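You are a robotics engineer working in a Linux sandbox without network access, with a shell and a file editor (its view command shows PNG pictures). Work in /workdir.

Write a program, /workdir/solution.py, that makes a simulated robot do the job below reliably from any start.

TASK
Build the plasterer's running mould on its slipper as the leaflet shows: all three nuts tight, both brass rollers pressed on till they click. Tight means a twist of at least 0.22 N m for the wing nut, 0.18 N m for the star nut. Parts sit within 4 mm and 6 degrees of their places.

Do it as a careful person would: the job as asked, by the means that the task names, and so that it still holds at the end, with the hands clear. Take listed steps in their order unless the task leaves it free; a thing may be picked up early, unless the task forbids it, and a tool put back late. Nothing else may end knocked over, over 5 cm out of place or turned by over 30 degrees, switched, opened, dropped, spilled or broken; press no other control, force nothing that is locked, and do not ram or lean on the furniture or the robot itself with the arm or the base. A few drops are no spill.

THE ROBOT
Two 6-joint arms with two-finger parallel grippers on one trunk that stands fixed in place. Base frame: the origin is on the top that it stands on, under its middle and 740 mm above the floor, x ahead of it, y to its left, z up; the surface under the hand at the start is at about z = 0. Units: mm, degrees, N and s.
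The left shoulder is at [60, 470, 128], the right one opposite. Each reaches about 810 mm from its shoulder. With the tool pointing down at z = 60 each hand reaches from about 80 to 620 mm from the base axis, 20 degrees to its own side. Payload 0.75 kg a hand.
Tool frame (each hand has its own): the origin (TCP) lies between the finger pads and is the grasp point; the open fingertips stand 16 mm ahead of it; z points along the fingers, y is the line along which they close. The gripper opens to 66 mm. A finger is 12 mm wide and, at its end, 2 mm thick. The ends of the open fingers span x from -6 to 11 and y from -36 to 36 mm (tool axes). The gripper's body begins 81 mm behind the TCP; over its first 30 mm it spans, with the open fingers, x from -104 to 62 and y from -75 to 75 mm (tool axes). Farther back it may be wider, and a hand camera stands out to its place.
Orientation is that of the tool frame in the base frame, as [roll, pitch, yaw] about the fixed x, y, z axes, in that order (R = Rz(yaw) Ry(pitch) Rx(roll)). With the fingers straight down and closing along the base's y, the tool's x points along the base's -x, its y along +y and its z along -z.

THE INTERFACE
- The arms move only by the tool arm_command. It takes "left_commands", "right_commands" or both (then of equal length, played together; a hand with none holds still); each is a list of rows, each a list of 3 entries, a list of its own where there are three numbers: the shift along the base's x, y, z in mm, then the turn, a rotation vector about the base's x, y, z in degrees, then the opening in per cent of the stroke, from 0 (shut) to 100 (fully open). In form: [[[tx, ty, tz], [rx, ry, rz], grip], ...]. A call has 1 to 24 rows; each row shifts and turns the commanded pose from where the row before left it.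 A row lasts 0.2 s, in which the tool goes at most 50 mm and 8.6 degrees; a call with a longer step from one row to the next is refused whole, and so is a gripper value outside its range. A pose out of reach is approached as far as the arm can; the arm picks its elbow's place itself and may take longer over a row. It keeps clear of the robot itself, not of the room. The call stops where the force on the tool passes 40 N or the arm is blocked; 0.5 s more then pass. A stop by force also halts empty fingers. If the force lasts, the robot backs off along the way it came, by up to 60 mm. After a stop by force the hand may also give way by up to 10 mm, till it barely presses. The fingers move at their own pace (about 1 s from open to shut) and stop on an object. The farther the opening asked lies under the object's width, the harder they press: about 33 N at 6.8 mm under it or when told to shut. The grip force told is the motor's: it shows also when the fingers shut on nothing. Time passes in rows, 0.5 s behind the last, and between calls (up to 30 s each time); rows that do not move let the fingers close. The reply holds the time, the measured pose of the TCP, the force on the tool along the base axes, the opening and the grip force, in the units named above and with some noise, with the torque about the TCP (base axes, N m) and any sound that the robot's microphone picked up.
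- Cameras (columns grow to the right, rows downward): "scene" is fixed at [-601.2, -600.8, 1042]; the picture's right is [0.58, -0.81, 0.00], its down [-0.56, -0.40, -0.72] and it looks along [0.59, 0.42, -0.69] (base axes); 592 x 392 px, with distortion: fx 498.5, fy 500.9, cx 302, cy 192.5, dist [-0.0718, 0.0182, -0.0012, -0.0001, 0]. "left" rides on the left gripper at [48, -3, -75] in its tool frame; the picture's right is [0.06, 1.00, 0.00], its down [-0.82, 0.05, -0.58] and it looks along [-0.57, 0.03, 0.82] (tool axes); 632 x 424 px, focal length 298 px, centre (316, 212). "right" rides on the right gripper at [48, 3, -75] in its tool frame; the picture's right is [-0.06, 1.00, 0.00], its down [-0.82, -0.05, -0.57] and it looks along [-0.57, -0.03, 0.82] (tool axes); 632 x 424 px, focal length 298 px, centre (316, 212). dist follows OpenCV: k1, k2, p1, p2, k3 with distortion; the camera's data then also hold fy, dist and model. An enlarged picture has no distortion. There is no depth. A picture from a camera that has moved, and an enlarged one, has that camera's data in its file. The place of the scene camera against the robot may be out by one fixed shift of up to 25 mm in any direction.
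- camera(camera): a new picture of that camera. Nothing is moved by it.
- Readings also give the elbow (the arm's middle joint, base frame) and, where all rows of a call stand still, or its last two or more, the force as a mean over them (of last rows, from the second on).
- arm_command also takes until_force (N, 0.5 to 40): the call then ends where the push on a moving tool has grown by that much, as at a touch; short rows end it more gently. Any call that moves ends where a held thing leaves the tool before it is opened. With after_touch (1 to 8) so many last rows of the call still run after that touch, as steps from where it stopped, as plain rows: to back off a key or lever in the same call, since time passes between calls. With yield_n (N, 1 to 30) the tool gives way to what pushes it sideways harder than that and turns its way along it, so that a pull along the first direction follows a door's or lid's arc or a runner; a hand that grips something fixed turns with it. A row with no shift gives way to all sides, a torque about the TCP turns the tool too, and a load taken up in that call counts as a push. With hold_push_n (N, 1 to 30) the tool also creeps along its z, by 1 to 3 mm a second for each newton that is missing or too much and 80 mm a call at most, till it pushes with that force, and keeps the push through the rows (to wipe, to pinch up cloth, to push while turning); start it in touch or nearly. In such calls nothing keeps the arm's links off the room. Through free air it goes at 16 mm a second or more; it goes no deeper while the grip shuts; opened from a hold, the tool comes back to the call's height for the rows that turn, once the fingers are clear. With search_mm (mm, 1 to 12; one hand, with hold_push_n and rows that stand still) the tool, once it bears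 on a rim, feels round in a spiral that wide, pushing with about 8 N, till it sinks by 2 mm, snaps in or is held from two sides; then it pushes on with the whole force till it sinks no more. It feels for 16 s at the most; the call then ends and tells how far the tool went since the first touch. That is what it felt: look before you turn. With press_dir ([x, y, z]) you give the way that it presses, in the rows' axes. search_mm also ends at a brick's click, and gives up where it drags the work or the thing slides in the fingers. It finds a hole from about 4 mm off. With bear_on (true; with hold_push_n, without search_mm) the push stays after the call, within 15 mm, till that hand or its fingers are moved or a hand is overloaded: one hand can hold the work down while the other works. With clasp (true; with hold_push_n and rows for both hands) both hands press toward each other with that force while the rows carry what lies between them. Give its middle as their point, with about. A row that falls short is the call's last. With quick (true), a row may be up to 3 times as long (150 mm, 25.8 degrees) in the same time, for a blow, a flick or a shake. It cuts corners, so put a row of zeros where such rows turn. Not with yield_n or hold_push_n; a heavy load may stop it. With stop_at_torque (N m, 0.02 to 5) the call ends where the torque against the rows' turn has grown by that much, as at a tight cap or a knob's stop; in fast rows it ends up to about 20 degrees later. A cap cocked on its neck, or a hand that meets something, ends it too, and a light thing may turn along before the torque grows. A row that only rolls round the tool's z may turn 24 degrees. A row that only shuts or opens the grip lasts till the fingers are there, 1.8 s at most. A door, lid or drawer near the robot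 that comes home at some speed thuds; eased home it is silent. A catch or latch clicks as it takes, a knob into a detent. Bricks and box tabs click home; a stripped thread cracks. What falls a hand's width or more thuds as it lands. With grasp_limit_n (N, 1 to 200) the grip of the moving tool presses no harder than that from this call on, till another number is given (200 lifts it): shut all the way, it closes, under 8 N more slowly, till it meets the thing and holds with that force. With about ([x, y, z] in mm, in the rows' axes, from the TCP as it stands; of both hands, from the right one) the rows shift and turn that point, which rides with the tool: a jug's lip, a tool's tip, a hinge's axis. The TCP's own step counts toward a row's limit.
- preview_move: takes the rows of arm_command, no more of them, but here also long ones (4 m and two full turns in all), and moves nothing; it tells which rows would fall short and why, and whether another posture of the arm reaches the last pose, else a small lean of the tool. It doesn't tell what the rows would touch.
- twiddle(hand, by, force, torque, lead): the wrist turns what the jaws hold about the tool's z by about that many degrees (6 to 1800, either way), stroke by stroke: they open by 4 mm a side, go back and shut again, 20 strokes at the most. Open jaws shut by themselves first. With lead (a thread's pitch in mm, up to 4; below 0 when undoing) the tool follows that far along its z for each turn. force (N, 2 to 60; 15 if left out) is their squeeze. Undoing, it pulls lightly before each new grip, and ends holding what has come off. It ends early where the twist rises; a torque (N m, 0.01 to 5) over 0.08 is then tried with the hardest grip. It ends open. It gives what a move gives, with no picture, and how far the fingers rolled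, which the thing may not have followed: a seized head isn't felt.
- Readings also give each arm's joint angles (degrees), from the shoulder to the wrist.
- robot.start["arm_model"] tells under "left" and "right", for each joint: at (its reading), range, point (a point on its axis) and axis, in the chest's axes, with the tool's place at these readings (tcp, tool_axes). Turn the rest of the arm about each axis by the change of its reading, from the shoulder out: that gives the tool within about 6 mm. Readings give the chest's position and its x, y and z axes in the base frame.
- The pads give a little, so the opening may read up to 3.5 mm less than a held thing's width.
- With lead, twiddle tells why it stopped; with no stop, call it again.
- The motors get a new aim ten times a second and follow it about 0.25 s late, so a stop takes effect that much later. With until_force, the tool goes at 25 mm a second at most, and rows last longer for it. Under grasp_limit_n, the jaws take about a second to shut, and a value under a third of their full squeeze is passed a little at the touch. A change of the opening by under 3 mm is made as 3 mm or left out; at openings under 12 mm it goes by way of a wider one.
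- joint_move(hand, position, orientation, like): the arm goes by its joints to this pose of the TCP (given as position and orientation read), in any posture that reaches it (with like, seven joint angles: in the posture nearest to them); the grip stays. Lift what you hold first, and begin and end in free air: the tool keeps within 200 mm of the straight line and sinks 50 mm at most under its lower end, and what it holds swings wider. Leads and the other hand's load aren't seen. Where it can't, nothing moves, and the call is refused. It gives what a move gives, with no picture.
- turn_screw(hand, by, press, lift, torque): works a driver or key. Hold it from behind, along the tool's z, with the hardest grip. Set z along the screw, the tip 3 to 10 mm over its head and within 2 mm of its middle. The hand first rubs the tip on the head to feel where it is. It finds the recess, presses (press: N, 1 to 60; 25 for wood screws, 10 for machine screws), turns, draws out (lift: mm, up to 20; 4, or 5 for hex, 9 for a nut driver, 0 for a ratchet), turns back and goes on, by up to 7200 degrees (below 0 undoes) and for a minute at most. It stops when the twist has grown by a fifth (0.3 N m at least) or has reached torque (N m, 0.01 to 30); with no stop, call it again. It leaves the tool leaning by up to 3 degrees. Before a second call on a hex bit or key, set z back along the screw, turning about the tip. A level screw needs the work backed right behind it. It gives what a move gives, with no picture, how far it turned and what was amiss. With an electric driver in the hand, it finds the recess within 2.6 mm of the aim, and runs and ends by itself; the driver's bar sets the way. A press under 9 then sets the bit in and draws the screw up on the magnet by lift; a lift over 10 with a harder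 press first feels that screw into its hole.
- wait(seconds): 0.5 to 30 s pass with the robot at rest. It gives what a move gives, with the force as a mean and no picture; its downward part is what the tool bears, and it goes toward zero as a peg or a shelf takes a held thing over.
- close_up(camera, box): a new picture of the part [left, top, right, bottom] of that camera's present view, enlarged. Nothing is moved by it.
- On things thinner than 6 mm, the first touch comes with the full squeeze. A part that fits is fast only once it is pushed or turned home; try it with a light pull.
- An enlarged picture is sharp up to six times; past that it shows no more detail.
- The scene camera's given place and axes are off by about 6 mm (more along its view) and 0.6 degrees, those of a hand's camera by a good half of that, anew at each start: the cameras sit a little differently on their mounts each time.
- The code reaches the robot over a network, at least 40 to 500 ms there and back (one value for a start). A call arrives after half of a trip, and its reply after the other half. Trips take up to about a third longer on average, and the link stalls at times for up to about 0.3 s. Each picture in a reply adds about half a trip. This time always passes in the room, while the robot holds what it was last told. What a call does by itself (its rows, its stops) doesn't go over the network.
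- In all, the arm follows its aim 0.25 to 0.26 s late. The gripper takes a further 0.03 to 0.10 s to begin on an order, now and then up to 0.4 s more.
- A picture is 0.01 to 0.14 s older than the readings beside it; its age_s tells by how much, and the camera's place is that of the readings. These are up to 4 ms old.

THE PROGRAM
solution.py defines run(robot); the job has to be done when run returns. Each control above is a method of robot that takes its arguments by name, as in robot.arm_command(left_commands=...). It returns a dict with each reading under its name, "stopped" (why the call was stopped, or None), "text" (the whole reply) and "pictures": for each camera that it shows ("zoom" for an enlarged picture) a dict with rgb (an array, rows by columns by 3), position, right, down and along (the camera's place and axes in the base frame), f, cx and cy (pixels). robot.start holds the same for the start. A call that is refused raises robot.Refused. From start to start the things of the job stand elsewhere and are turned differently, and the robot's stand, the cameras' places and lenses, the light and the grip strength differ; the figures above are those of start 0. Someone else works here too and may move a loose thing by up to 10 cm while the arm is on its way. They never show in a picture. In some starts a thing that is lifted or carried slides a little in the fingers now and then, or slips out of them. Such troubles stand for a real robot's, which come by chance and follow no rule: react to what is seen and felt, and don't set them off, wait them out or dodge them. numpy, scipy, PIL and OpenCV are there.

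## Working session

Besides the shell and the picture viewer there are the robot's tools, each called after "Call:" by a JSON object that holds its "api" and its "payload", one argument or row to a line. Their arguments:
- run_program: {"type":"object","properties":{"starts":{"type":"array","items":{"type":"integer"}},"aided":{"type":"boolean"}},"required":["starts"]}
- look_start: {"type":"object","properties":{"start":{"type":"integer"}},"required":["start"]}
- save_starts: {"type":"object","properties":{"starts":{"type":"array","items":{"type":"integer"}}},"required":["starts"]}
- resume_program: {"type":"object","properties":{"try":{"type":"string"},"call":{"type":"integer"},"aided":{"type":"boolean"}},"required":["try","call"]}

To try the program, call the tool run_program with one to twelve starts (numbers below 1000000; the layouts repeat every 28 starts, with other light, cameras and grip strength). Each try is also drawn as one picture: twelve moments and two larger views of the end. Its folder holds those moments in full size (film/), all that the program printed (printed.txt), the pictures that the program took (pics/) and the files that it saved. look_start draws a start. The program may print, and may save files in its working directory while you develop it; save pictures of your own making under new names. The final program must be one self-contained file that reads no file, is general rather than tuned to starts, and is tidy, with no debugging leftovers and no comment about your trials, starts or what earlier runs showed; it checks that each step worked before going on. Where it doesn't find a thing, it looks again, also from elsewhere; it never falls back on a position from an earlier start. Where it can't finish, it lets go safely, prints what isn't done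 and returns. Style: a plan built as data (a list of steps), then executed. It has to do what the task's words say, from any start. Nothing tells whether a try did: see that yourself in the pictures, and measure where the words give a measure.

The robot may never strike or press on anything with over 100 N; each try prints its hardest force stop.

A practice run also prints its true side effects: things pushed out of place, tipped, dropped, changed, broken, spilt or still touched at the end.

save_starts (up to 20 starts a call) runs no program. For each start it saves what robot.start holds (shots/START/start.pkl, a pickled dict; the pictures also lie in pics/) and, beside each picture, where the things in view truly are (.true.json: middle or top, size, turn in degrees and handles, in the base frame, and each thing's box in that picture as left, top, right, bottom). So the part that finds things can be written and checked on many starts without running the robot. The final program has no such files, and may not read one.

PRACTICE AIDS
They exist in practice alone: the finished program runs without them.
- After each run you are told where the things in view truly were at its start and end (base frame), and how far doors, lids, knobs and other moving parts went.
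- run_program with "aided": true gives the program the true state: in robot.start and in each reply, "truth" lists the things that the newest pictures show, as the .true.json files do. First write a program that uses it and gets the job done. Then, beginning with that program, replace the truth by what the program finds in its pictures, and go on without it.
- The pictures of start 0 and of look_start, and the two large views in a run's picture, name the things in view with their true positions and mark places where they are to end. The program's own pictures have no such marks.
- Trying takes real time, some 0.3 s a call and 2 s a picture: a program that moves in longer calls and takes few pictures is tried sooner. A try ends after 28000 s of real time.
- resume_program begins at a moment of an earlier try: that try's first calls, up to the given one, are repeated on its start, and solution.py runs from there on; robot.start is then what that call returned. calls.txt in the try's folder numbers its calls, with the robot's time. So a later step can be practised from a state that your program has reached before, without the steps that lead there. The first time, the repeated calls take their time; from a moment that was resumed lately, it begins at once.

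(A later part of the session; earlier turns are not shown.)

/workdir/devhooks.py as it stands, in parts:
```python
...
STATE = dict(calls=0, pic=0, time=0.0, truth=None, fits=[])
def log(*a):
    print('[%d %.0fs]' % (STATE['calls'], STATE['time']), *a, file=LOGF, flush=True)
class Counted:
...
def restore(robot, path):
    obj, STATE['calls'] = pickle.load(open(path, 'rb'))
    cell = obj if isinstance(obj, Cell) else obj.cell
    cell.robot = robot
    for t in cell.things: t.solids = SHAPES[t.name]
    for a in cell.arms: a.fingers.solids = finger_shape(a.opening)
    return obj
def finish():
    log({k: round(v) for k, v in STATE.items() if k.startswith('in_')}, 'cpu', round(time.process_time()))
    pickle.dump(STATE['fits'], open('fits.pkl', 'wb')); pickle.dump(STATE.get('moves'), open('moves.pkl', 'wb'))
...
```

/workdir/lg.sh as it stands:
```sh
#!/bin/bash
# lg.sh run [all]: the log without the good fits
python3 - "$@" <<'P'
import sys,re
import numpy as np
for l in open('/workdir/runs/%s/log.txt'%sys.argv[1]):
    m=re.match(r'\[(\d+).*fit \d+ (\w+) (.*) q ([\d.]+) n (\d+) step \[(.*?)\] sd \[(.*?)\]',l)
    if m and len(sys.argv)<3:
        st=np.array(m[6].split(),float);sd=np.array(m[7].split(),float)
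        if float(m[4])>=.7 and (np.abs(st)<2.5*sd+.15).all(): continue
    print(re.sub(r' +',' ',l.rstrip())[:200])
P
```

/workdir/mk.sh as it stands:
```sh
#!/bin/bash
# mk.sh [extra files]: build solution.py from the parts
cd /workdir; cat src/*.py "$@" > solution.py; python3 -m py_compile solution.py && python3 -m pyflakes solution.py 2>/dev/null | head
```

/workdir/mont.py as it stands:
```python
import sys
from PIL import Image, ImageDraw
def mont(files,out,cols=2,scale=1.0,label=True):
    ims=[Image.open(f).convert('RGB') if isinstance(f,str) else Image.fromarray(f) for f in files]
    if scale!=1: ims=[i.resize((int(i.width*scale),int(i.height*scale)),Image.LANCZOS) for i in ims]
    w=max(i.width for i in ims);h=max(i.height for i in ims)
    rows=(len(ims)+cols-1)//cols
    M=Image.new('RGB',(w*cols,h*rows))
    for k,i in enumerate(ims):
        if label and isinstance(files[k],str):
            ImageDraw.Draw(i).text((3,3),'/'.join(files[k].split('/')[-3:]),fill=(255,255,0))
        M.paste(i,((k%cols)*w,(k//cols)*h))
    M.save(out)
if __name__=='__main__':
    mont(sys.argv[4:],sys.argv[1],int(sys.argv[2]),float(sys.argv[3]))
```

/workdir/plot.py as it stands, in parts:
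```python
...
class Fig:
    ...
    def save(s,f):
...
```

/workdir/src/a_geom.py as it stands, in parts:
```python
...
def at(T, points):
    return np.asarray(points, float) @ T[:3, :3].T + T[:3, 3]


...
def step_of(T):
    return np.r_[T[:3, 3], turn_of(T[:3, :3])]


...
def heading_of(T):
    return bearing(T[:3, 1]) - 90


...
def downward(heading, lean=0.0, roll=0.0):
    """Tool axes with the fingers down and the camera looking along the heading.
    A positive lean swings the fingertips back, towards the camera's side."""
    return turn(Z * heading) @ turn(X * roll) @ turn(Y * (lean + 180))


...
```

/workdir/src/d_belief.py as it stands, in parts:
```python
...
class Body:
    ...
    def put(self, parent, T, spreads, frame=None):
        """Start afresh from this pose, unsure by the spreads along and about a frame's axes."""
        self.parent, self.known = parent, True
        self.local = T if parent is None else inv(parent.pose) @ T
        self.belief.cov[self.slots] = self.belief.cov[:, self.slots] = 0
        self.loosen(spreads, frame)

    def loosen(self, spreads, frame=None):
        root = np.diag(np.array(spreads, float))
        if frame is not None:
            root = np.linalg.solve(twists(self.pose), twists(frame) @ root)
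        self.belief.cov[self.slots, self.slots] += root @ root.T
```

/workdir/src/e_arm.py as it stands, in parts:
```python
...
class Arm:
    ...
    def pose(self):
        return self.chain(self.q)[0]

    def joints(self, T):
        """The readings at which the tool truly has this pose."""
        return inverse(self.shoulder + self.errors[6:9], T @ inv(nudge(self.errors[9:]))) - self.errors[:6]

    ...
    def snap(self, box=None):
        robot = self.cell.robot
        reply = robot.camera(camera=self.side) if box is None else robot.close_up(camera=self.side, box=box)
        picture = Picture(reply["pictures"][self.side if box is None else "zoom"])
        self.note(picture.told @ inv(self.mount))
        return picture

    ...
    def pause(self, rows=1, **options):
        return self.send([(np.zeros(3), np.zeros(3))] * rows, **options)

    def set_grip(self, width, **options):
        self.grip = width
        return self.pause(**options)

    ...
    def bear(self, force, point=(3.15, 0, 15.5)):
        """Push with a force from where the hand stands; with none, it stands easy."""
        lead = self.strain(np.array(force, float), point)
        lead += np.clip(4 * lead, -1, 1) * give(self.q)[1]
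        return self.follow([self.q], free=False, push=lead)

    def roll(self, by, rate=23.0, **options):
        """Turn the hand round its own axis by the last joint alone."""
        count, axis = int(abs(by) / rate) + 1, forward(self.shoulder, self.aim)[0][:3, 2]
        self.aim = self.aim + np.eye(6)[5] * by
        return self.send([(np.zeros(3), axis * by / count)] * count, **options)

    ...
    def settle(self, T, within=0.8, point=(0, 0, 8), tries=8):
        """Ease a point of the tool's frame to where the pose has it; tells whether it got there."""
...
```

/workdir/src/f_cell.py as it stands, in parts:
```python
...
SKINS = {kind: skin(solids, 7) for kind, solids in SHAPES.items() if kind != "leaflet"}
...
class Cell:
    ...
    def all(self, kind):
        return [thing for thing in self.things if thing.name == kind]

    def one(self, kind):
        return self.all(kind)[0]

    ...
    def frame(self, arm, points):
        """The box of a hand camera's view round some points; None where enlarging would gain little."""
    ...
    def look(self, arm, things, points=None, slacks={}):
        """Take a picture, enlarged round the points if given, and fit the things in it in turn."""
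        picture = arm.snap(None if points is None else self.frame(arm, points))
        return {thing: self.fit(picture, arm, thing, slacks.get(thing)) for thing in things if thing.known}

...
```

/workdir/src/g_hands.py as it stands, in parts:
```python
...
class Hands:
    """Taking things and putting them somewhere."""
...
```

View /workdir/v/a.png

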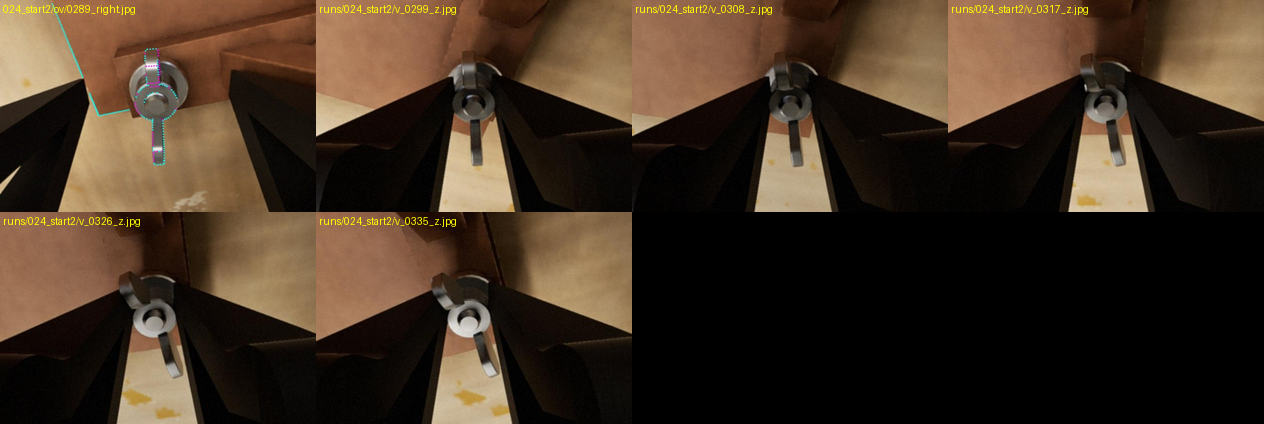

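```bash
cd /workdir && cat > exp2.py <<'E'
def show(c,A,name,pts=None):
    p=A.snap(None if pts is None else c.frame(A,pts)); Image.fromarray(p.rgb).save('v_%04d_%s.jpg'%(STATE['calls'],name))
def run(robot):
    robot=Counted(robot);t0=time.time()
    c=restore(robot,'/workdir/runs/024_start2/ck_0296.pkl');L,R=c.arms;H=Hands(c)
    S,K=c.one('slipper'),c.one('stock');A=R
    try:
        t=c.all('wing nut')[0]
        def tool(head):
            return pose(at(S.pose,(42,-107,t.local[2,3]+19)),S.pose[:3,:3]@downward(head))
        def head(): return heading_of(t.local)+90
        def back():
            A.set_grip(52);start=95-(95-head())%180;A.roll(A.joints(tool(start))[5]-A.q[5]);c.look(A,[S,t],at(t.pose,SKINS[t.name]));log('nut',step_of(t.local)[:3],heading_of(t.local),'S',S.pose[:2,3])
            A.settle(tool(head()+180*round((start-head())/180)),1.,tries=3);A.bear(0*Z);A.set_grip(0);log('grip',A.opening,'q6',A.q[5])
        back();A.bear(-4*Z);q0=A.q.copy();h0=heading_of(t.local)
        for k in range(40):
            A.roll(4);r=A.pause(2);log('%.2f lag %.2f'%(A.q[5]-q0[5],A.aim[5]-A.q[5]),'tq',r['right_torque'],A.opening,r['right_force'],r['left_force'])
            if k%3==2:
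                t.put(S,t.pose,(.2,.2,.2,.1,.1,6));S.loosen((1,1,0,0,0,1));c.look(A,[S,t],at(t.pose,SKINS[t.name]));log('   nut',heading_of(t.local)-h0,'S',step_of(S.pose))
            if A.q[5]>168 or r['right_torque'][2]>1.2 or 'crack' in r['text']: break
    except Exception: log(traceback.format_exc())
    finish();print('real',time.time()-t0)
E
./mk.sh devhooks.py exp2.py
```

```text
(no output)
```

Call:
{"api": "resume_program", "payload": {
  "try": "024_start2",
  "call": 296
}}

```text
start 2: the program ran to its end; ended at 397 s after 31 calls; force stops 0; side effects: rm slipper is still touched; rm nut0 is still touched; picture: runs/025_start2/film.png
truly, at the start (base frame, mm): mould slipper middle [212.0, -24.0, 27.0], turned -74.0 degrees; mould stock middle [215.0, 195.0, 83.0], turned -90.0 degrees; zinc template middle [161.0, 314.0, 89.0], turned -90.0 degrees; mould brace middle [177.0, -349.0, 48.0], turned -92.0 degrees; thick washer middle [23.0, -282.0, 11.0], turned -101.0 degrees; mould brace middle [256.0, -340.0, 48.0], turned -117.0 degrees; thick washer middle [16.0, -320.0, 11.0], turned -88.0 degrees; wing nut middle [81.0, -267.0, 20.0], turned -61.0 degrees; guide roller middle [136.0, 157.0, 9.0], turned -88.0 degrees; wing nut middle [67.0, -329.0, 20.0], turned -98.0 degrees; guide roller middle [-2.0, 285.0, 9.0], turned -76.0 degrees; star nut middle [-5.0, 228.0, 15.0], turned -63.0 degrees; masking tape roll middle [510.0, 450.0, 18.0], turned -90.0 degrees; leaflet middle [485.0, -46.0, 133.0], turned -86.0 degrees
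truly, at the end (base frame, mm): mould slipper middle [203.0, -8.0, 27.0], turned -92.0 degrees; mould stock middle [203.0, -8.0, 83.0], turned -92.0 degrees; zinc template middle [161.0, 314.0, 89.0], turned -90.0 degrees; mould brace middle [242.0, -75.0, 70.0], turned -92.0 degrees; thick washer middle [241.0, -116.0, 36.0], turned -103.0 degrees; mould brace middle [256.0, -340.0, 48.0], turned -117.0 degrees; thick washer middle [16.0, -320.0, 11.0], turned -88.0 degrees; wing nut middle [241.0, -116.0, 50.0], turned -84.0 degrees; guide roller middle [136.0, 157.0, 9.0], turned -88.0 degrees; wing nut middle [67.0, -329.0, 20.0], turned -98.0 degrees; guide roller middle [-2.0, 285.0, 9.0], turned -76.0 degrees; star nut middle [-5.0, 228.0, 15.0], turned -63.0 degrees; leaflet middle [485.0, -46.0, 133.0], turned -86.0 degrees
real 69.19293260574341
```

```bash
cd /workdir && ./lg.sh 025_start2 | cut -c1-230 | tail -50; python3 mont.py v/a.png 4 0.5 runs/025_start2/ov/*.jpg
```

```text
[299 372s] fit 299 right wing nut q 0.69 n 182 step [0.15 0.29 1.02 0.03 0.08 0.21] sd [0.26 0.72 1.15 0.27 0.23 5.01]
[299 372s] nut [ 42.1 -106.89 39.9 ] 23.82011157953808 S [203.91 -7.5 ]
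[301 375s] grip 13.9 q6 129.04676835310988
[304 377s] 2.85 lag 1.41 tq [-0.07, 0.09, 0.09] 13.9 [0.9, 1.1, 3.6] [0.6, -2.8, 10.7]
[306 379s] 6.60 lag 1.67 tq [-0.06, 0.09, 0.14] 13.9 [2.0, 3.1, 3.5] [0.3, -2.6, 10.4]
[308 381s] 10.19 lag 2.07 tq [0.07, -0.12, 0.17] 13.9 [-0.1, -0.2, 0.8] [0.4, -3.7, 10.5]
[309 381s] fit 309 right wing nut q 0.63 n 147 step [-0.03 -0.27 -0.17 0.03 0.02 -4.07] sd [0.33 0.71 1.13 0.23 0.2 6. ]
[309 381s] nut -4.046080605529639 S [204.07 -7.19 -0.01 0. 0. -1.15]
[311 384s] 14.21 lag 2.05 tq [-0.03, -0.07, 0.2] 14.2 [1.3, 1.6, 2.1] [0.3, -4.4, 11.4]
[313 385s] 18.33 lag 1.93 tq [0.0, -0.03, 0.2] 14.5 [0.4, 1.1, 0.8] [0.6, -3.7, 10.0]
[315 387s] 22.79 lag 1.47 tq [-0.13, -0.04, 0.15] 14.5 [1.3, 4.2, 1.9] [0.2, -3.4, 11.1]
[316 387s] fit 316 right wing nut q 0.66 n 157 step [-0.33 0.17 0.07 0.02 -0. -2.25] sd [1.24 0.79 1.12 0.22 0.2 6.01]
[316 387s] nut -6.241225414463955 S [203.84 -7.21 -0.01 0. 0. -1.49]
[318 390s] 27.20 lag 1.07 tq [0.13, 0.06, 0.13] 14.5 [1.2, 2.9, 0.4] [0.7, -3.3, 10.1]
[320 391s] 31.36 lag 0.91 tq [0.18, -0.12, 0.07] 13.9 [-0.8, 3.3, -0.1] [1.0, -3.2, 10.7]
[322 393s] 34.27 lag 2.00 tq [-0.13, -0.07, 0.25] 13.9 [2.3, 4.6, 2.3] [0.4, -3.5, 10.4]
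[323 393s] fit 323 right slipper q 0.26 n 95 step [ 0.14 -0.53 0.05 -0.01 -0. -0.38] sd [1.23 1.16 0.77 0.19 0.17 1.05]
[323 393s] fit 323 right wing nut q 0.69 n 189 step [-2.02 -0.05 0.2 0.02 -0.04 -2.55] sd [2.3 1.22 1.12 0.21 0.2 6.09]
[323 393s] nut -7.995616093558127 S [203.44 -7.3 -0.01 0. 0. -2.29]
[325 396s] 38.44 lag 1.82 tq [0.18, 0.03, 0.28] 13.9 [0.6, 3.3, -0.2] [0.7, -4.0, 11.0]
[327 397s] 41.52 lag 2.74 tq [-0.13, -0.12, 0.38] 13.9 [1.0, 3.5, 2.5] [1.2, -3.3, 11.3]
[327 397s] {'in_arm_command': 63, 'in_close_up': 4} cpu 3
```

View /workdir/v/a.png

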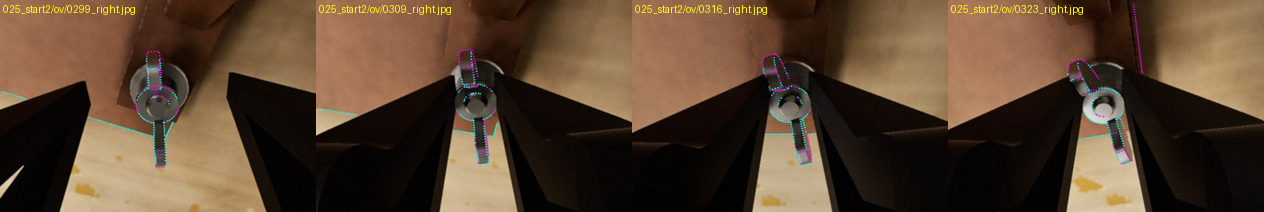

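```bash
cd /workdir && sed -i 's/def head(): return heading_of(t.local)+90/def head(): return heading_of(t.local)+90-24/; s/t.local\[2,3\]+19/t.local[2,3]+20.5/' exp2.py && ./mk.sh devhooks.py exp2.py
```

```text
(no output)
```

Call:
{"api": "resume_program", "payload": {
  "try": "024_start2",
  "call": 296
}}

```text
start 2: the program ran to its end; ended at 419 s after 55 calls; force stops 0; side effects: rm slipper is still touched; rm nut0 is still touched; picture: runs/026_start2/film.png
truly, at the start (base frame, mm): mould slipper middle [212.0, -24.0, 27.0], turned -74.0 degrees; mould stock middle [215.0, 195.0, 83.0], turned -90.0 degrees; zinc template middle [161.0, 314.0, 89.0], turned -90.0 degrees; mould brace middle [177.0, -349.0, 48.0], turned -92.0 degrees; thick washer middle [23.0, -282.0, 11.0], turned -101.0 degrees; mould brace middle [256.0, -340.0, 48.0], turned -117.0 degrees; thick washer middle [16.0, -320.0, 11.0], turned -88.0 degrees; wing nut middle [81.0, -267.0, 20.0], turned -61.0 degrees; guide roller middle [136.0, 157.0, 9.0], turned -88.0 degrees; wing nut middle [67.0, -329.0, 20.0], turned -98.0 degrees; guide roller middle [-2.0, 285.0, 9.0], turned -76.0 degrees; star nut middle [-5.0, 228.0, 15.0], turned -63.0 degrees; masking tape roll middle [510.0, 450.0, 18.0], turned -90.0 degrees; leaflet middle [485.0, -46.0, 133.0], turned -86.0 degrees
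truly, at the end (base frame, mm): mould slipper middle [203.0, -7.0, 27.0], turned -93.0 degrees; mould stock middle [203.0, -7.0, 83.0], turned -93.0 degrees; zinc template middle [161.0, 314.0, 89.0], turned -90.0 degrees; mould brace middle [241.0, -74.0, 69.0], turned -93.0 degrees; thick washer middle [239.0, -115.0, 36.0], turned -104.0 degrees; mould brace middle [256.0, -340.0, 48.0], turned -117.0 degrees; thick washer middle [16.0, -320.0, 11.0], turned -88.0 degrees; wing nut middle [239.0, -116.0, 50.0], turned -124.0 degrees; guide roller middle [136.0, 157.0, 9.0], turned -88.0 degrees; wing nut middle [67.0, -329.0, 20.0], turned -98.0 degrees; guide roller middle [-2.0, 285.0, 9.0], turned -76.0 degrees; star nut middle [-5.0, 228.0, 15.0], turned -63.0 degrees; leaflet middle [485.0, -46.0, 133.0], turned -86.0 degrees
real 128.7750735282898
```

```bash
cd /workdir && ./lg.sh 026_start2 | grep -v " fit " | cut -c1-230 | tail -50; python3 mont.py v/a.png 4 0.5 runs/026_start2/ov/*.jpg
```

```text
[299 373s] nut [ 42.09 -106.89 39.82] 23.787558667641576 S [203.88 -7.37]
[304 379s] grip 14.8 q6 -25.252303067497532
[307 381s] 3.79 lag 0.19 tq [-0.13, 0.08, 0.0] 14.8 [1.3, 1.2, 11.2] [0.4, -2.0, 10.9]
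[309 383s] 7.55 lag 0.44 tq [-0.09, 0.04, 0.04] 14.8 [0.9, 2.7, 8.9] [0.6, -3.2, 10.7]
[311 385s] 10.94 lag 1.04 tq [-0.08, -0.05, 0.14] 14.8 [0.6, -0.8, 8.2] [0.1, -3.5, 10.7]
[312 385s] nut -1.4703579669551772 S [204.04 -7.19 -0.01 -0. -0. -1.82]
[314 387s] 14.80 lag 1.18 tq [-0.2, 0.16, 0.16] 14.8 [2.3, 2.2, 9.4] [0.4, -3.9, 10.7]
[316 389s] 18.69 lag 1.29 tq [0.14, 0.15, 0.2] 14.8 [0.7, 0.9, 5.5] [0.5, -3.3, 9.8]
[318 391s] 21.58 lag 2.40 tq [-0.18, 0.08, 0.3] 14.8 [3.0, 3.0, 8.8] [0.5, -2.3, 10.6]
[319 391s] nut -10.667238979676398 S [204.12 -6.91 -0.01 -0. -0. -1.81]
[321 393s] 25.68 lag 2.30 tq [-0.16, 0.05, 0.34] 14.8 [2.4, 2.3, 9.2] [0.4, -2.2, 10.5]
[323 395s] 29.48 lag 2.50 tq [-0.11, 0.32, 0.4] 14.8 [3.2, 2.5, 11.8] [0.6, -3.4, 11.5]
[325 396s] 32.87 lag 3.11 tq [-0.17, 0.15, 0.46] 14.8 [1.8, 1.7, 10.6] [0.2, -3.1, 11.0]
[326 396s] nut -20.335945674466743 S [204.04 -6.88 -0.01 0. -0. -1.95]
[328 399s] 36.68 lag 3.30 tq [0.32, 0.02, 0.47] 14.8 [1.5, -0.2, 4.9] [-0.1, -3.6, 10.7]
[330 401s] 40.41 lag 3.57 tq [-0.11, 0.01, 0.55] 15.1 [1.9, 1.5, 9.0] [0.0, -3.4, 11.2]
[332 402s] 43.80 lag 4.18 tq [-0.05, 0.07, 0.67] 15.1 [2.1, 1.4, 8.6] [0.8, -2.9, 11.2]
[333 402s] nut -30.261142126654576 S [203.18 -7.18 -0.01 0. -0. -1.93]
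[335 405s] 47.23 lag 4.75 tq [-0.07, 0.0, 0.72] 15.1 [2.3, 0.7, 8.2] [0.7, -3.1, 11.0]
[337 406s] 50.63 lag 5.35 tq [-0.11, -0.02, 0.78] 15.1 [2.0, 2.2, 8.0] [0.7, -3.1, 10.8]
[339 408s] 54.40 lag 5.58 tq [-0.07, -0.09, 0.89] 15.1 [1.3, 0.6, 8.9] [1.2, -2.1, 11.2]
[340 408s] nut -39.7905426041697 S [202.72 -6.87 -0.01 0. -0. -2.01]
[342 411s] 58.32 lag 5.67 tq [0.22, -0.13, 0.91] 15.1 [0.8, -2.5, 8.5] [1.6, -2.1, 11.3]
[344 412s] 61.76 lag 6.22 tq [0.18, -0.19, 0.97] 15.4 [0.3, -2.2, 7.8] [0.7, -2.4, 12.1]
[346 414s] 65.47 lag 6.51 tq [-0.15, 0.08, 1.03] 15.4 [1.4, -1.2, 11.7] [2.4, -2.2, 11.3]
[347 414s] nut -48.71535373693145 S [202.69 -6.4 -0.01 0. -0. -2.87]
[349 417s] 68.69 lag 7.29 tq [-0.01, -0.1, 1.18] 15.4 [0.1, -2.4, 11.7] [1.7, -1.8, 11.5]
[351 418s] 72.30 lag 7.68 tq [-0.15, -0.07, 1.28] 15.7 [1.6, 0.5, 11.2] [0.5, -1.4, 11.3]
[351 418s] {'in_arm_command': 117, 'in_close_up': 7} cpu 5
```

View /workdir/v/a.png

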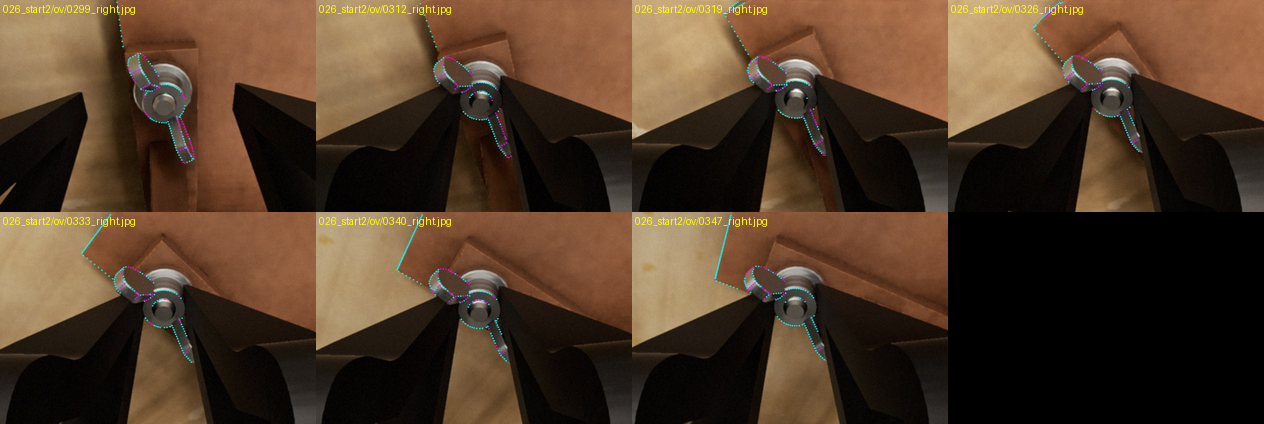

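```bash
cd /workdir && ls && wc -l src/*.py devhooks.py exp2.py off.py && cat src/a_geom.py src/b_shapes.py
```

```text
__pycache__
an1.py
an2.pkl
an2.py
an3.pkl
an3.py
an4.py
batch.py
dev.py
dev2.py
devhooks.py
em.pkl
em0.py
em1.py
exp1.py
exp2.py
exp3.py
fit.pkl
fr.py
lay.py
lg.sh
lib0.py
lib1.py
mk.sh
mont.py
off.py
old
ov.py
p1.txt
p2.txt
par.pkl
pics
plot.py
prep.py
probe1.py
reg.py
runs
self.pkl
shapefit.py
shots
solution.py
src
start0
t1.py
t2.py
t3.py
t4.py
t5.py
v
  138 src/a_geom.py
  200 src/b_shapes.py
  222 src/c_sight.py
   69 src/d_belief.py
  206 src/e_arm.py
  228 src/f_cell.py
  230 src/g_hands.py
   85 devhooks.py
   22 exp2.py
   37 off.py
 1437 total
from collections import namedtuple

import cv2
import numpy as np
from scipy.linalg import block_diag
from scipy.spatial.transform import Rotation

X, Y, Z = np.eye(3)


# ---------------------------------------------------------------- geometry

def turn(vector):
    """Rotation matrix of a rotation vector in degrees."""
    return cv2.Rodrigues(np.radians(np.array(vector, float)))[0]


def turn_of(matrix):
    """Rotation vector in degrees of a rotation matrix."""
    return Rotation.from_matrix(matrix).as_rotvec(degrees=True)


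def pose(place=(0, 0, 0), axes=None):
    T = np.eye(4)
    T[:3, 3] = place
    if axes is not None:
        T[:3, :3] = axes
    return T


def flat(x, y, z=0.0, heading=0.0):
    """An upright pose."""
    return pose((x, y, z), turn(Z * heading))


def inv(T):
    return pose(-T[:3, :3].T @ T[:3, 3], T[:3, :3].T)


def at(T, points):
    return np.asarray(points, float) @ T[:3, :3].T + T[:3, 3]


def moved(T, shift):
    return pose(T[:3, 3] + shift, T[:3, :3])


def nudge(step):
    """The pose of six numbers: a shift in mm and a turn in degrees."""
    return pose(step[:3], turn(step[3:]))


def step_of(T):
    return np.r_[T[:3, 3], turn_of(T[:3, :3])]


def blend(A, B, share):
    return pose(A[:3, 3] + share * (B[:3, 3] - A[:3, 3]),
                turn(share * turn_of(B[:3, :3] @ A[:3, :3].T)) @ A[:3, :3])


def norm(v):
    return float(np.linalg.norm(v))


def unit(v):
    return v / np.maximum(np.linalg.norm(v, axis=-1, keepdims=True), 1e-9)


def wrap(angle, period=360.0):
    return (angle + period / 2) % period - period / 2


def bearing(v):
    return float(np.degrees(np.arctan2(v[1], v[0])))


def heading_of(T):
    return bearing(T[:3, 1]) - 90


def tilt_of(T):
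    return float(np.degrees(np.arccos(np.clip(abs(T[2, 2]), 0, 1))))


def downward(heading, lean=0.0, roll=0.0):
    """Tool axes with the fingers down and the camera looking along the heading.
    A positive lean swings the fingertips back, towards the camera's side."""
    return turn(Z * heading) @ turn(X * roll) @ turn(Y * (lean + 180))


def twists(T):
    """Base-frame twists (about the origin, in radians) of the six small steps of a frame."""
    R = T[:3, :3]
    G = np.zeros((6, 6))
    G[:3, :3] = R
    G[3:, 3:] = np.radians(R)
    G[:3, 3:] = np.cross(T[:3, 3], G[3:, 3:].T).T
    return G


# ---------------------------------------------------------------- the arms' kinematics

UPPER_ARM = np.array([60.0, 0.0, 300.0])
FOREARM, HAND_LENGTH = 300.0, 199.7
JOINT_LOW = np.array([-76.4, -98.0, 20.0, -170.0, 8.0, -171.0])
JOINT_HIGH = np.array([76.4, 66.0, 174.0, 170.0, 123.0, 171.0])


def forward(shoulder, q):
    """The tool's pose, and each joint's point and axis."""
    R1 = turn(Z * q[0])
    elbow = shoulder + R1 @ turn(Y * q[1]) @ UPPER_ARM
    R3 = R1 @ turn(Y * (q[1] + q[2] - 90))
    wrist = elbow + R3[:, 0] * FOREARM
    R5 = R3 @ turn(X * q[3]) @ turn(Y * q[4])
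    T = pose(wrist + R5[:, 0] * HAND_LENGTH, R5 @ turn(X * q[5]) @ turn(Y * 90))
    points = np.array([shoulder, shoulder, elbow, wrist, wrist, wrist])
    axes = np.array([Z, R1[:, 1], R1[:, 1], R3[:, 0], R5[:, 1], R5[:, 0]])
    return T, points, axes


def inverse(shoulder, T):
    """The joint angles of a tool pose; out of reach, the arm is stretched towards it."""
    w = T[:3, 3] - T[:3, 2] * HAND_LENGTH - shoulder
    swing, far, upper = bearing(w), norm(w), norm(UPPER_ARM)
    inner = np.degrees(np.arccos(np.clip((upper ** 2 + far ** 2 - FOREARM ** 2) / (2 * upper * far), -1, 1)))
    bend = np.degrees(np.arccos(np.clip((far ** 2 - upper ** 2 - FOREARM ** 2) / (2 * upper * FOREARM), -1, 1)))
    crank = bearing(UPPER_ARM[[2, 0]])
    lift, elbow = bearing((w[2], norm(w[:2]))) - inner - crank, bend + crank
    M = (turn(Z * swing) @ turn(Y * (lift + elbow - 90))).T @ T[:3, :3] @ turn(Y * -90)
    pitch = np.degrees(np.arccos(np.clip(M[0, 0], -1, 1)))
    return np.array([swing, lift, elbow, bearing((-M[2, 0], M[1, 0])), pitch, bearing((M[0, 2], M[0, 1]))])


def joint_room(q):
    """Degrees left to the nearest joint limit."""
    return float(min((q - JOINT_LOW).min(), (JOINT_HIGH - q).min()))


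# ---------------------------------------------------------------- the things' shapes

BENCH, WOOD, PALE, STEEL, ZINC, GREEN, BRASS, BLACK, HOLE, ROBOT, PAPER = range(11)
BLUNT, SHARP, LIDS = range(3)


class Solid:
    """A convex solid between two rings of corners. It shows no edges, all, or only those of its lids."""

    def __init__(self, low, high, stuff, sharp=SHARP):
        low, high = np.array(low, float), np.array(high, float)
        n = len(low)
        self.corners = np.vstack([low, high])
        self.stuff, self.sharp = stuff, sharp
        self.middle = self.corners.mean(0)
        self.low, self.high = self.corners.min(0), self.corners.max(0)
        self.radius = np.linalg.norm(self.corners - self.middle, axis=1).max()
        low2, high2 = np.roll(low, -1, 0), np.roll(high, -1, 0)
        normals = unit(np.vstack([np.cross(low, low2).sum(0), np.cross(high, high2).sum(0),
                                  np.cross(high2 - low, high - low2)]))
        spots = np.vstack([low.mean(0), high.mean(0), (low + low2 + high + high2) / 4])
        self.normals = normals * np.sign(((spots - self.middle) * normals).sum(1))[:, None]
        self.offsets = (self.normals * spots).sum(1)
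        i = np.arange(n)
        j = (i + 1) % n
        self.ends = np.vstack([np.c_[i, j], np.c_[i + n, j + n], np.c_[j, j + n]])
        self.faces = np.vstack([np.c_[0 * i, i + 2], np.c_[0 * i + 1, i + 2], np.c_[i + 2, j + 2]])
        self.creased = (self.normals[self.faces[:, 0]] * self.normals[self.faces[:, 1]]).sum(1) < 0.6

    def hit(self, eye, rays):
        """How far along each ray it is met (inf where missed), and on which face."""
        towards = rays @ self.normals.T
        towards[np.abs(towards) < 1e-9] = 1e-9
        t = (self.offsets - self.normals @ eye) / towards
        entering = np.where(towards < 0, t, -np.inf)
        face, near = entering.argmax(1), entering.max(1)
        met = (near < np.where(towards > 0, t, np.inf).min(1)) & (near > 0)
        return np.where(met, near, np.inf), face


def prism(outline, axis, low, high, stuff, sharp=SHARP):
    return Solid(np.insert(np.array(outline, float), axis, low, 1),
                 np.insert(np.array(outline, float), axis, high, 1), stuff, sharp)


def box(xs, ys, zs, stuff, sharp=SHARP):
    return prism([(xs[0], ys[0]), (xs[1], ys[0]), (xs[1], ys[1]), (xs[0], ys[1])], 2, *zs, stuff, sharp)


def post(x, y, zs, radius, stuff, top_radius=None, sides=20, sharp=SHARP):
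    a = np.arange(sides) * 2 * np.pi / sides
    ring = np.c_[np.cos(a), np.sin(a), 0 * a] * (1 + 3.3 / sides ** 2)
    return Solid(ring * radius + (x, y, zs[0]), ring * (top_radius or radius) + (x, y, zs[1]), stuff, sharp)


def pin(x, y, zs, radius, stuff, chamfer=1.3):
    neck = zs[1] - chamfer
    return [post(x, y, (zs[0], neck), radius, stuff, sharp=BLUNT),
            post(x, y, (neck, zs[1]), radius, stuff, radius - chamfer, sharp=LIDS)]


def hole(x, y, z, radius):
    return post(x, y, (z - 0.02, z + 0.02), radius, HOLE, sharp=LIDS)


def profile(levels, back, ys, stuff):
    """A plate with a straight back edge; levels are (z, x) points up its moulded front edge."""
    return [prism([(x0, z0), (back, z0), (back, z1), (x1, z1)], 1, *ys, stuff)
            for (z0, x0), (z1, x1) in zip(levels, levels[1:]) if z1 > z0]


def slipper_shape(L=140, W=58, H=22, mx=25.4, my=9.4, mc=0, sx=42, sy=107, sr=4, sh=53, dy=43.8, dr=4, dh=38, px=-50,
                  py=115, pr=4, ph=34.5):
    solids = [box((-W, W), (-L, L), (0, H), WOOD), box((mc - mx, mc + mx), (-my, my), (H - 0.02, H + 0.02), HOLE, LIDS)]
    for s in (1, -1):
        solids += pin(sx, s * sy, (H, sh), sr, STEEL) + pin(sx, s * dy, (H, dh), dr, PALE)
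        solids += pin(px, s * py, (H, ph), pr, STEEL)
    return solids


def stock_shape(L=55, T=9, H=124.5, sx=12, sr=3.5, sh=140, tx=25, td=18, a=17.2, b=-36, c=27.5, d=82.3, e=102.3):
    levels = [(0, -L), (a, -L), (a, b), (c, b), (29, -26), (36, -14), (48, -5), (61, -1), (d, 0), (d, -14),
              (93, -17), (101, -27), (e, -37), (e, -L), (H, -L)]
    return (profile(levels, L, (-T, T), WOOD) + [box((-tx, tx), (-T, T), (2 - td, 0), WOOD), box((2 - tx, tx - 2), (2 - T, T - 2), (-td, 2 - td), WOOD, BLUNT)]
            + pin(sx, 0, (H, sh), sr, STEEL))


def template_shape(f=-55, k=26, y0=-12, y1=-9.5, z0=0, H=126, tb=-30, th=149, fx=-4, fy=9, hx=12, hr=4, d=79.7, e=99.5,
                   ft=2.5):
    levels = [(z0, f), (16, f), (16, -40), (26, -40), (28, -28), (34, -17), (46, -8), (60, -4), (d, -3), (d, -17),
              (91, -21), (98, -29), (e, -39), (e, f), (H, f)]
    return (profile(levels, k, (y0, y1), ZINC) + [box((f, tb), (y0, y1), (H, th), ZINC),
            box((fx, k), (y1, fy), (H - ft, H), ZINC), hole(hx, 0, H, hr)])


def brace_shape(L=56, W=14, F=11.6, T=7.9, H=95, U=42.5, a=-15.6, b=3.6, c=68, d=94.9, h1=22.1, h2=-41.1, hr=4.5):
    return [box((-W, W), (-L, L), (0, F), WOOD), box((-T, T), (U, L), (F, H), WOOD),
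            prism([(a, F), (b, F), (U, c), (U, d)], 0, -T, T, WOOD), hole(0, h1, F, hr), hole(0, h2, F, hr)]


def washer_shape(r=11.0, h=5, hr=5.0):
    return [post(0, 0, (0, h), r, STEEL, sides=24, sharp=LIDS), hole(0, 0, h, hr), hole(0, 0, 0, hr)]


def wing_shape(r=7.5, h=10.5, hr=4.2, t=1.8, w=20.6, top=22.5, a=13, b=18.5, c=19, d=14, e=9, f=3):
    outline = np.array([(6.5, f), (12, f + 1.5), (18, e), (w, d), (w, c), (b, top), (a, top - .6), (6.5, h)])
    return [post(0, 0, (0, h), r, STEEL, sharp=LIDS), hole(0, 0, h, hr)] + [
        prism(outline * (s, 1), 0, -t, t, STEEL) for s in (1, -1)]


def star_shape(r=7.5, h=17, top=27.5, c=11.5, l=5.5, core=13.9):
    lobes = [post(c * np.cos(a), c * np.sin(a), (h, top), l, BLACK, sides=14) for a in np.radians(np.arange(0, 360, 60))]
    return lobes + [post(0, 0, (0, h), r, BLACK), post(0, 0, (h, top), core, BLACK)]


def roller_shape(r=12, h=15.5, top=18, tr=5):
    return [post(0, 0, (0, h), r, BRASS, sides=28), post(0, 0, (h, top), r, BRASS, tr, sides=28)]


def tray_shape(W=60, L=75, H=8, px=-28, py=40, pr=7.5, ph=18, qr=3, qh=24):
    solids = [box((-W, W), (-L, L), (0, H), GREEN)]
    for s in (1, -1):
        solids += [post(px, s * py, (H, ph), pr, GREEN, sharp=BLUNT)] + pin(px, s * py, (ph, qh), qr, STEEL)
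    return solids


def socket_shape(L=62, W=31.5, H=22):
    return [box((-L, L), (-W, W), (0, H), GREEN)]


def hanger_shape(x0=-27, x1=49, y0=-21, y1=37, H=8, a=-60, b=32.6, c=-22, d=-6, e=12.5, f=-4, g=26, w=9):
    return [box((x0, x1), (y0, y1), (0, H), GREEN), box((a, b), (c, d), (0, e), GREEN),
            box((f, g), (-w, w), (H, 137.5), GREEN)] + pin(12, 0, (137.5, 147), 2.7, STEEL)


def leaflet_shape():
    return [prism([(-96, 0), (-93, 0), (60, 263), (57, 265)], 1, -210, 210, PAPER),
            prism([(-93, 0), (96, 0), (60, 263)], 1, -205, 205, PAPER, BLUNT)]


def trunk_shape():
    solids = [post(0, 0, (0, 80), 48, ROBOT, sides=12, sharp=BLUNT), post(-8, 0, (80, 700), 28, ROBOT, sides=8, sharp=BLUNT)]
    for y in (470, -470):
        solids += [post(60, y, (0, 14), 104, ROBOT, sides=8, sharp=BLUNT),
                   post(60, y, (14, 150), 58, ROBOT, sides=12, sharp=BLUNT),
                   box((-125, 0), (y - 45, y + 45), (0, 75), ROBOT, BLUNT)]
    return solids


def finger_shape(opening):
    """Both fingers in the tool's frame."""
    solids = []
    for side in (1, -1):
        rings = [[(x, side * (opening / 2 + y), z) for x, y in ((x0, y0), (x1, y0), (x1, y1), (x0, y1))]
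                 for x0, x1, y0, y1, z in ((-1.84, 8.15, 0, 1.37, 15.5), (-20.2, 18.35, 5.1, 23.5, -35),
                                           (-24, 27, 4, 27, -43), (-28, 30, 4, 28, -58), (-22, 22, 4, 24, -78))]
        solids += [Solid(a, b, ROBOT, BLUNT if k else SHARP) for k, (a, b) in enumerate(zip(rings, rings[1:]))]
    return solids


HAND = [box((-30, 30), (-75, 75), (-104, -78), ROBOT, BLUNT), box((28, 63), (-18, 18), (-100, -66), ROBOT, BLUNT),
        prism([(-30, -112), (-72, -92), (-104, -104), (-98, -142), (-30, -140)], 1, -24, 24, ROBOT, BLUNT),
        box((-30, 30), (-30, 30), (-225, -104), ROBOT, BLUNT)]
LINK = [box((-25, 320), (-27, 27), (-27, 27), ROBOT, BLUNT)]


def skin(solids, spacing):
    """Points all over the surfaces of some solids."""
    def divide(a, b):
        return np.linspace(a, b, int(np.linalg.norm(b - a, axis=-1).max() / spacing) + 2)

    points = []
    for solid in solids:
        rings = solid.corners.reshape(2, -1, 3)
        rims = np.concatenate([divide(rings[:, k - 1], rings[:, k])[1:] for k in range(rings.shape[1])])
        middles = rings.mean(1)
        points += [divide(rims[:, 0], rims[:, 1])] + [divide(rims[:, k], 0 * rims[:, k] + middles[k]) for k in (0, 1)]
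    points = np.vstack([p.reshape(-1, 3) for p in points])
    return points[np.unique(np.floor(points / (0.5 * spacing)), axis=0, return_index=True)[1]]


def gaps(points, bodies, within):
    """Each point's distance from the nearest of some (solids, pose) bodies, as far as it is within that much."""
    gap = np.full(len(points), float(within))
    for solids, T in bodies:
        local = (points - T[:3, 3]) @ T[:3, :3]
        low, high = np.array([solid.low for solid in solids]), np.array([solid.high for solid in solids])
        close = np.flatnonzero(((local > low.min(0) - within) & (local < high.max(0) + within)).all(1))
        if not len(close):
            continue
        local = local[close]
        for k in np.flatnonzero(((local.max(0) > low - within) & (local.min(0) < high + within)).all(1)):
            boxed = np.sqrt((np.maximum(np.maximum(low[k] - local, local - high[k]), 0) ** 2).sum(1))
            near = np.flatnonzero(boxed < within)
            if len(near) and solids[k].stuff != HOLE:
                planes = (local[near] @ solids[k].normals.T - solids[k].offsets).max(1)
                gap[close[near]] = np.minimum(gap[close[near]], np.where(planes > 0, np.maximum(planes, boxed[near]), planes))
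    return gap
```

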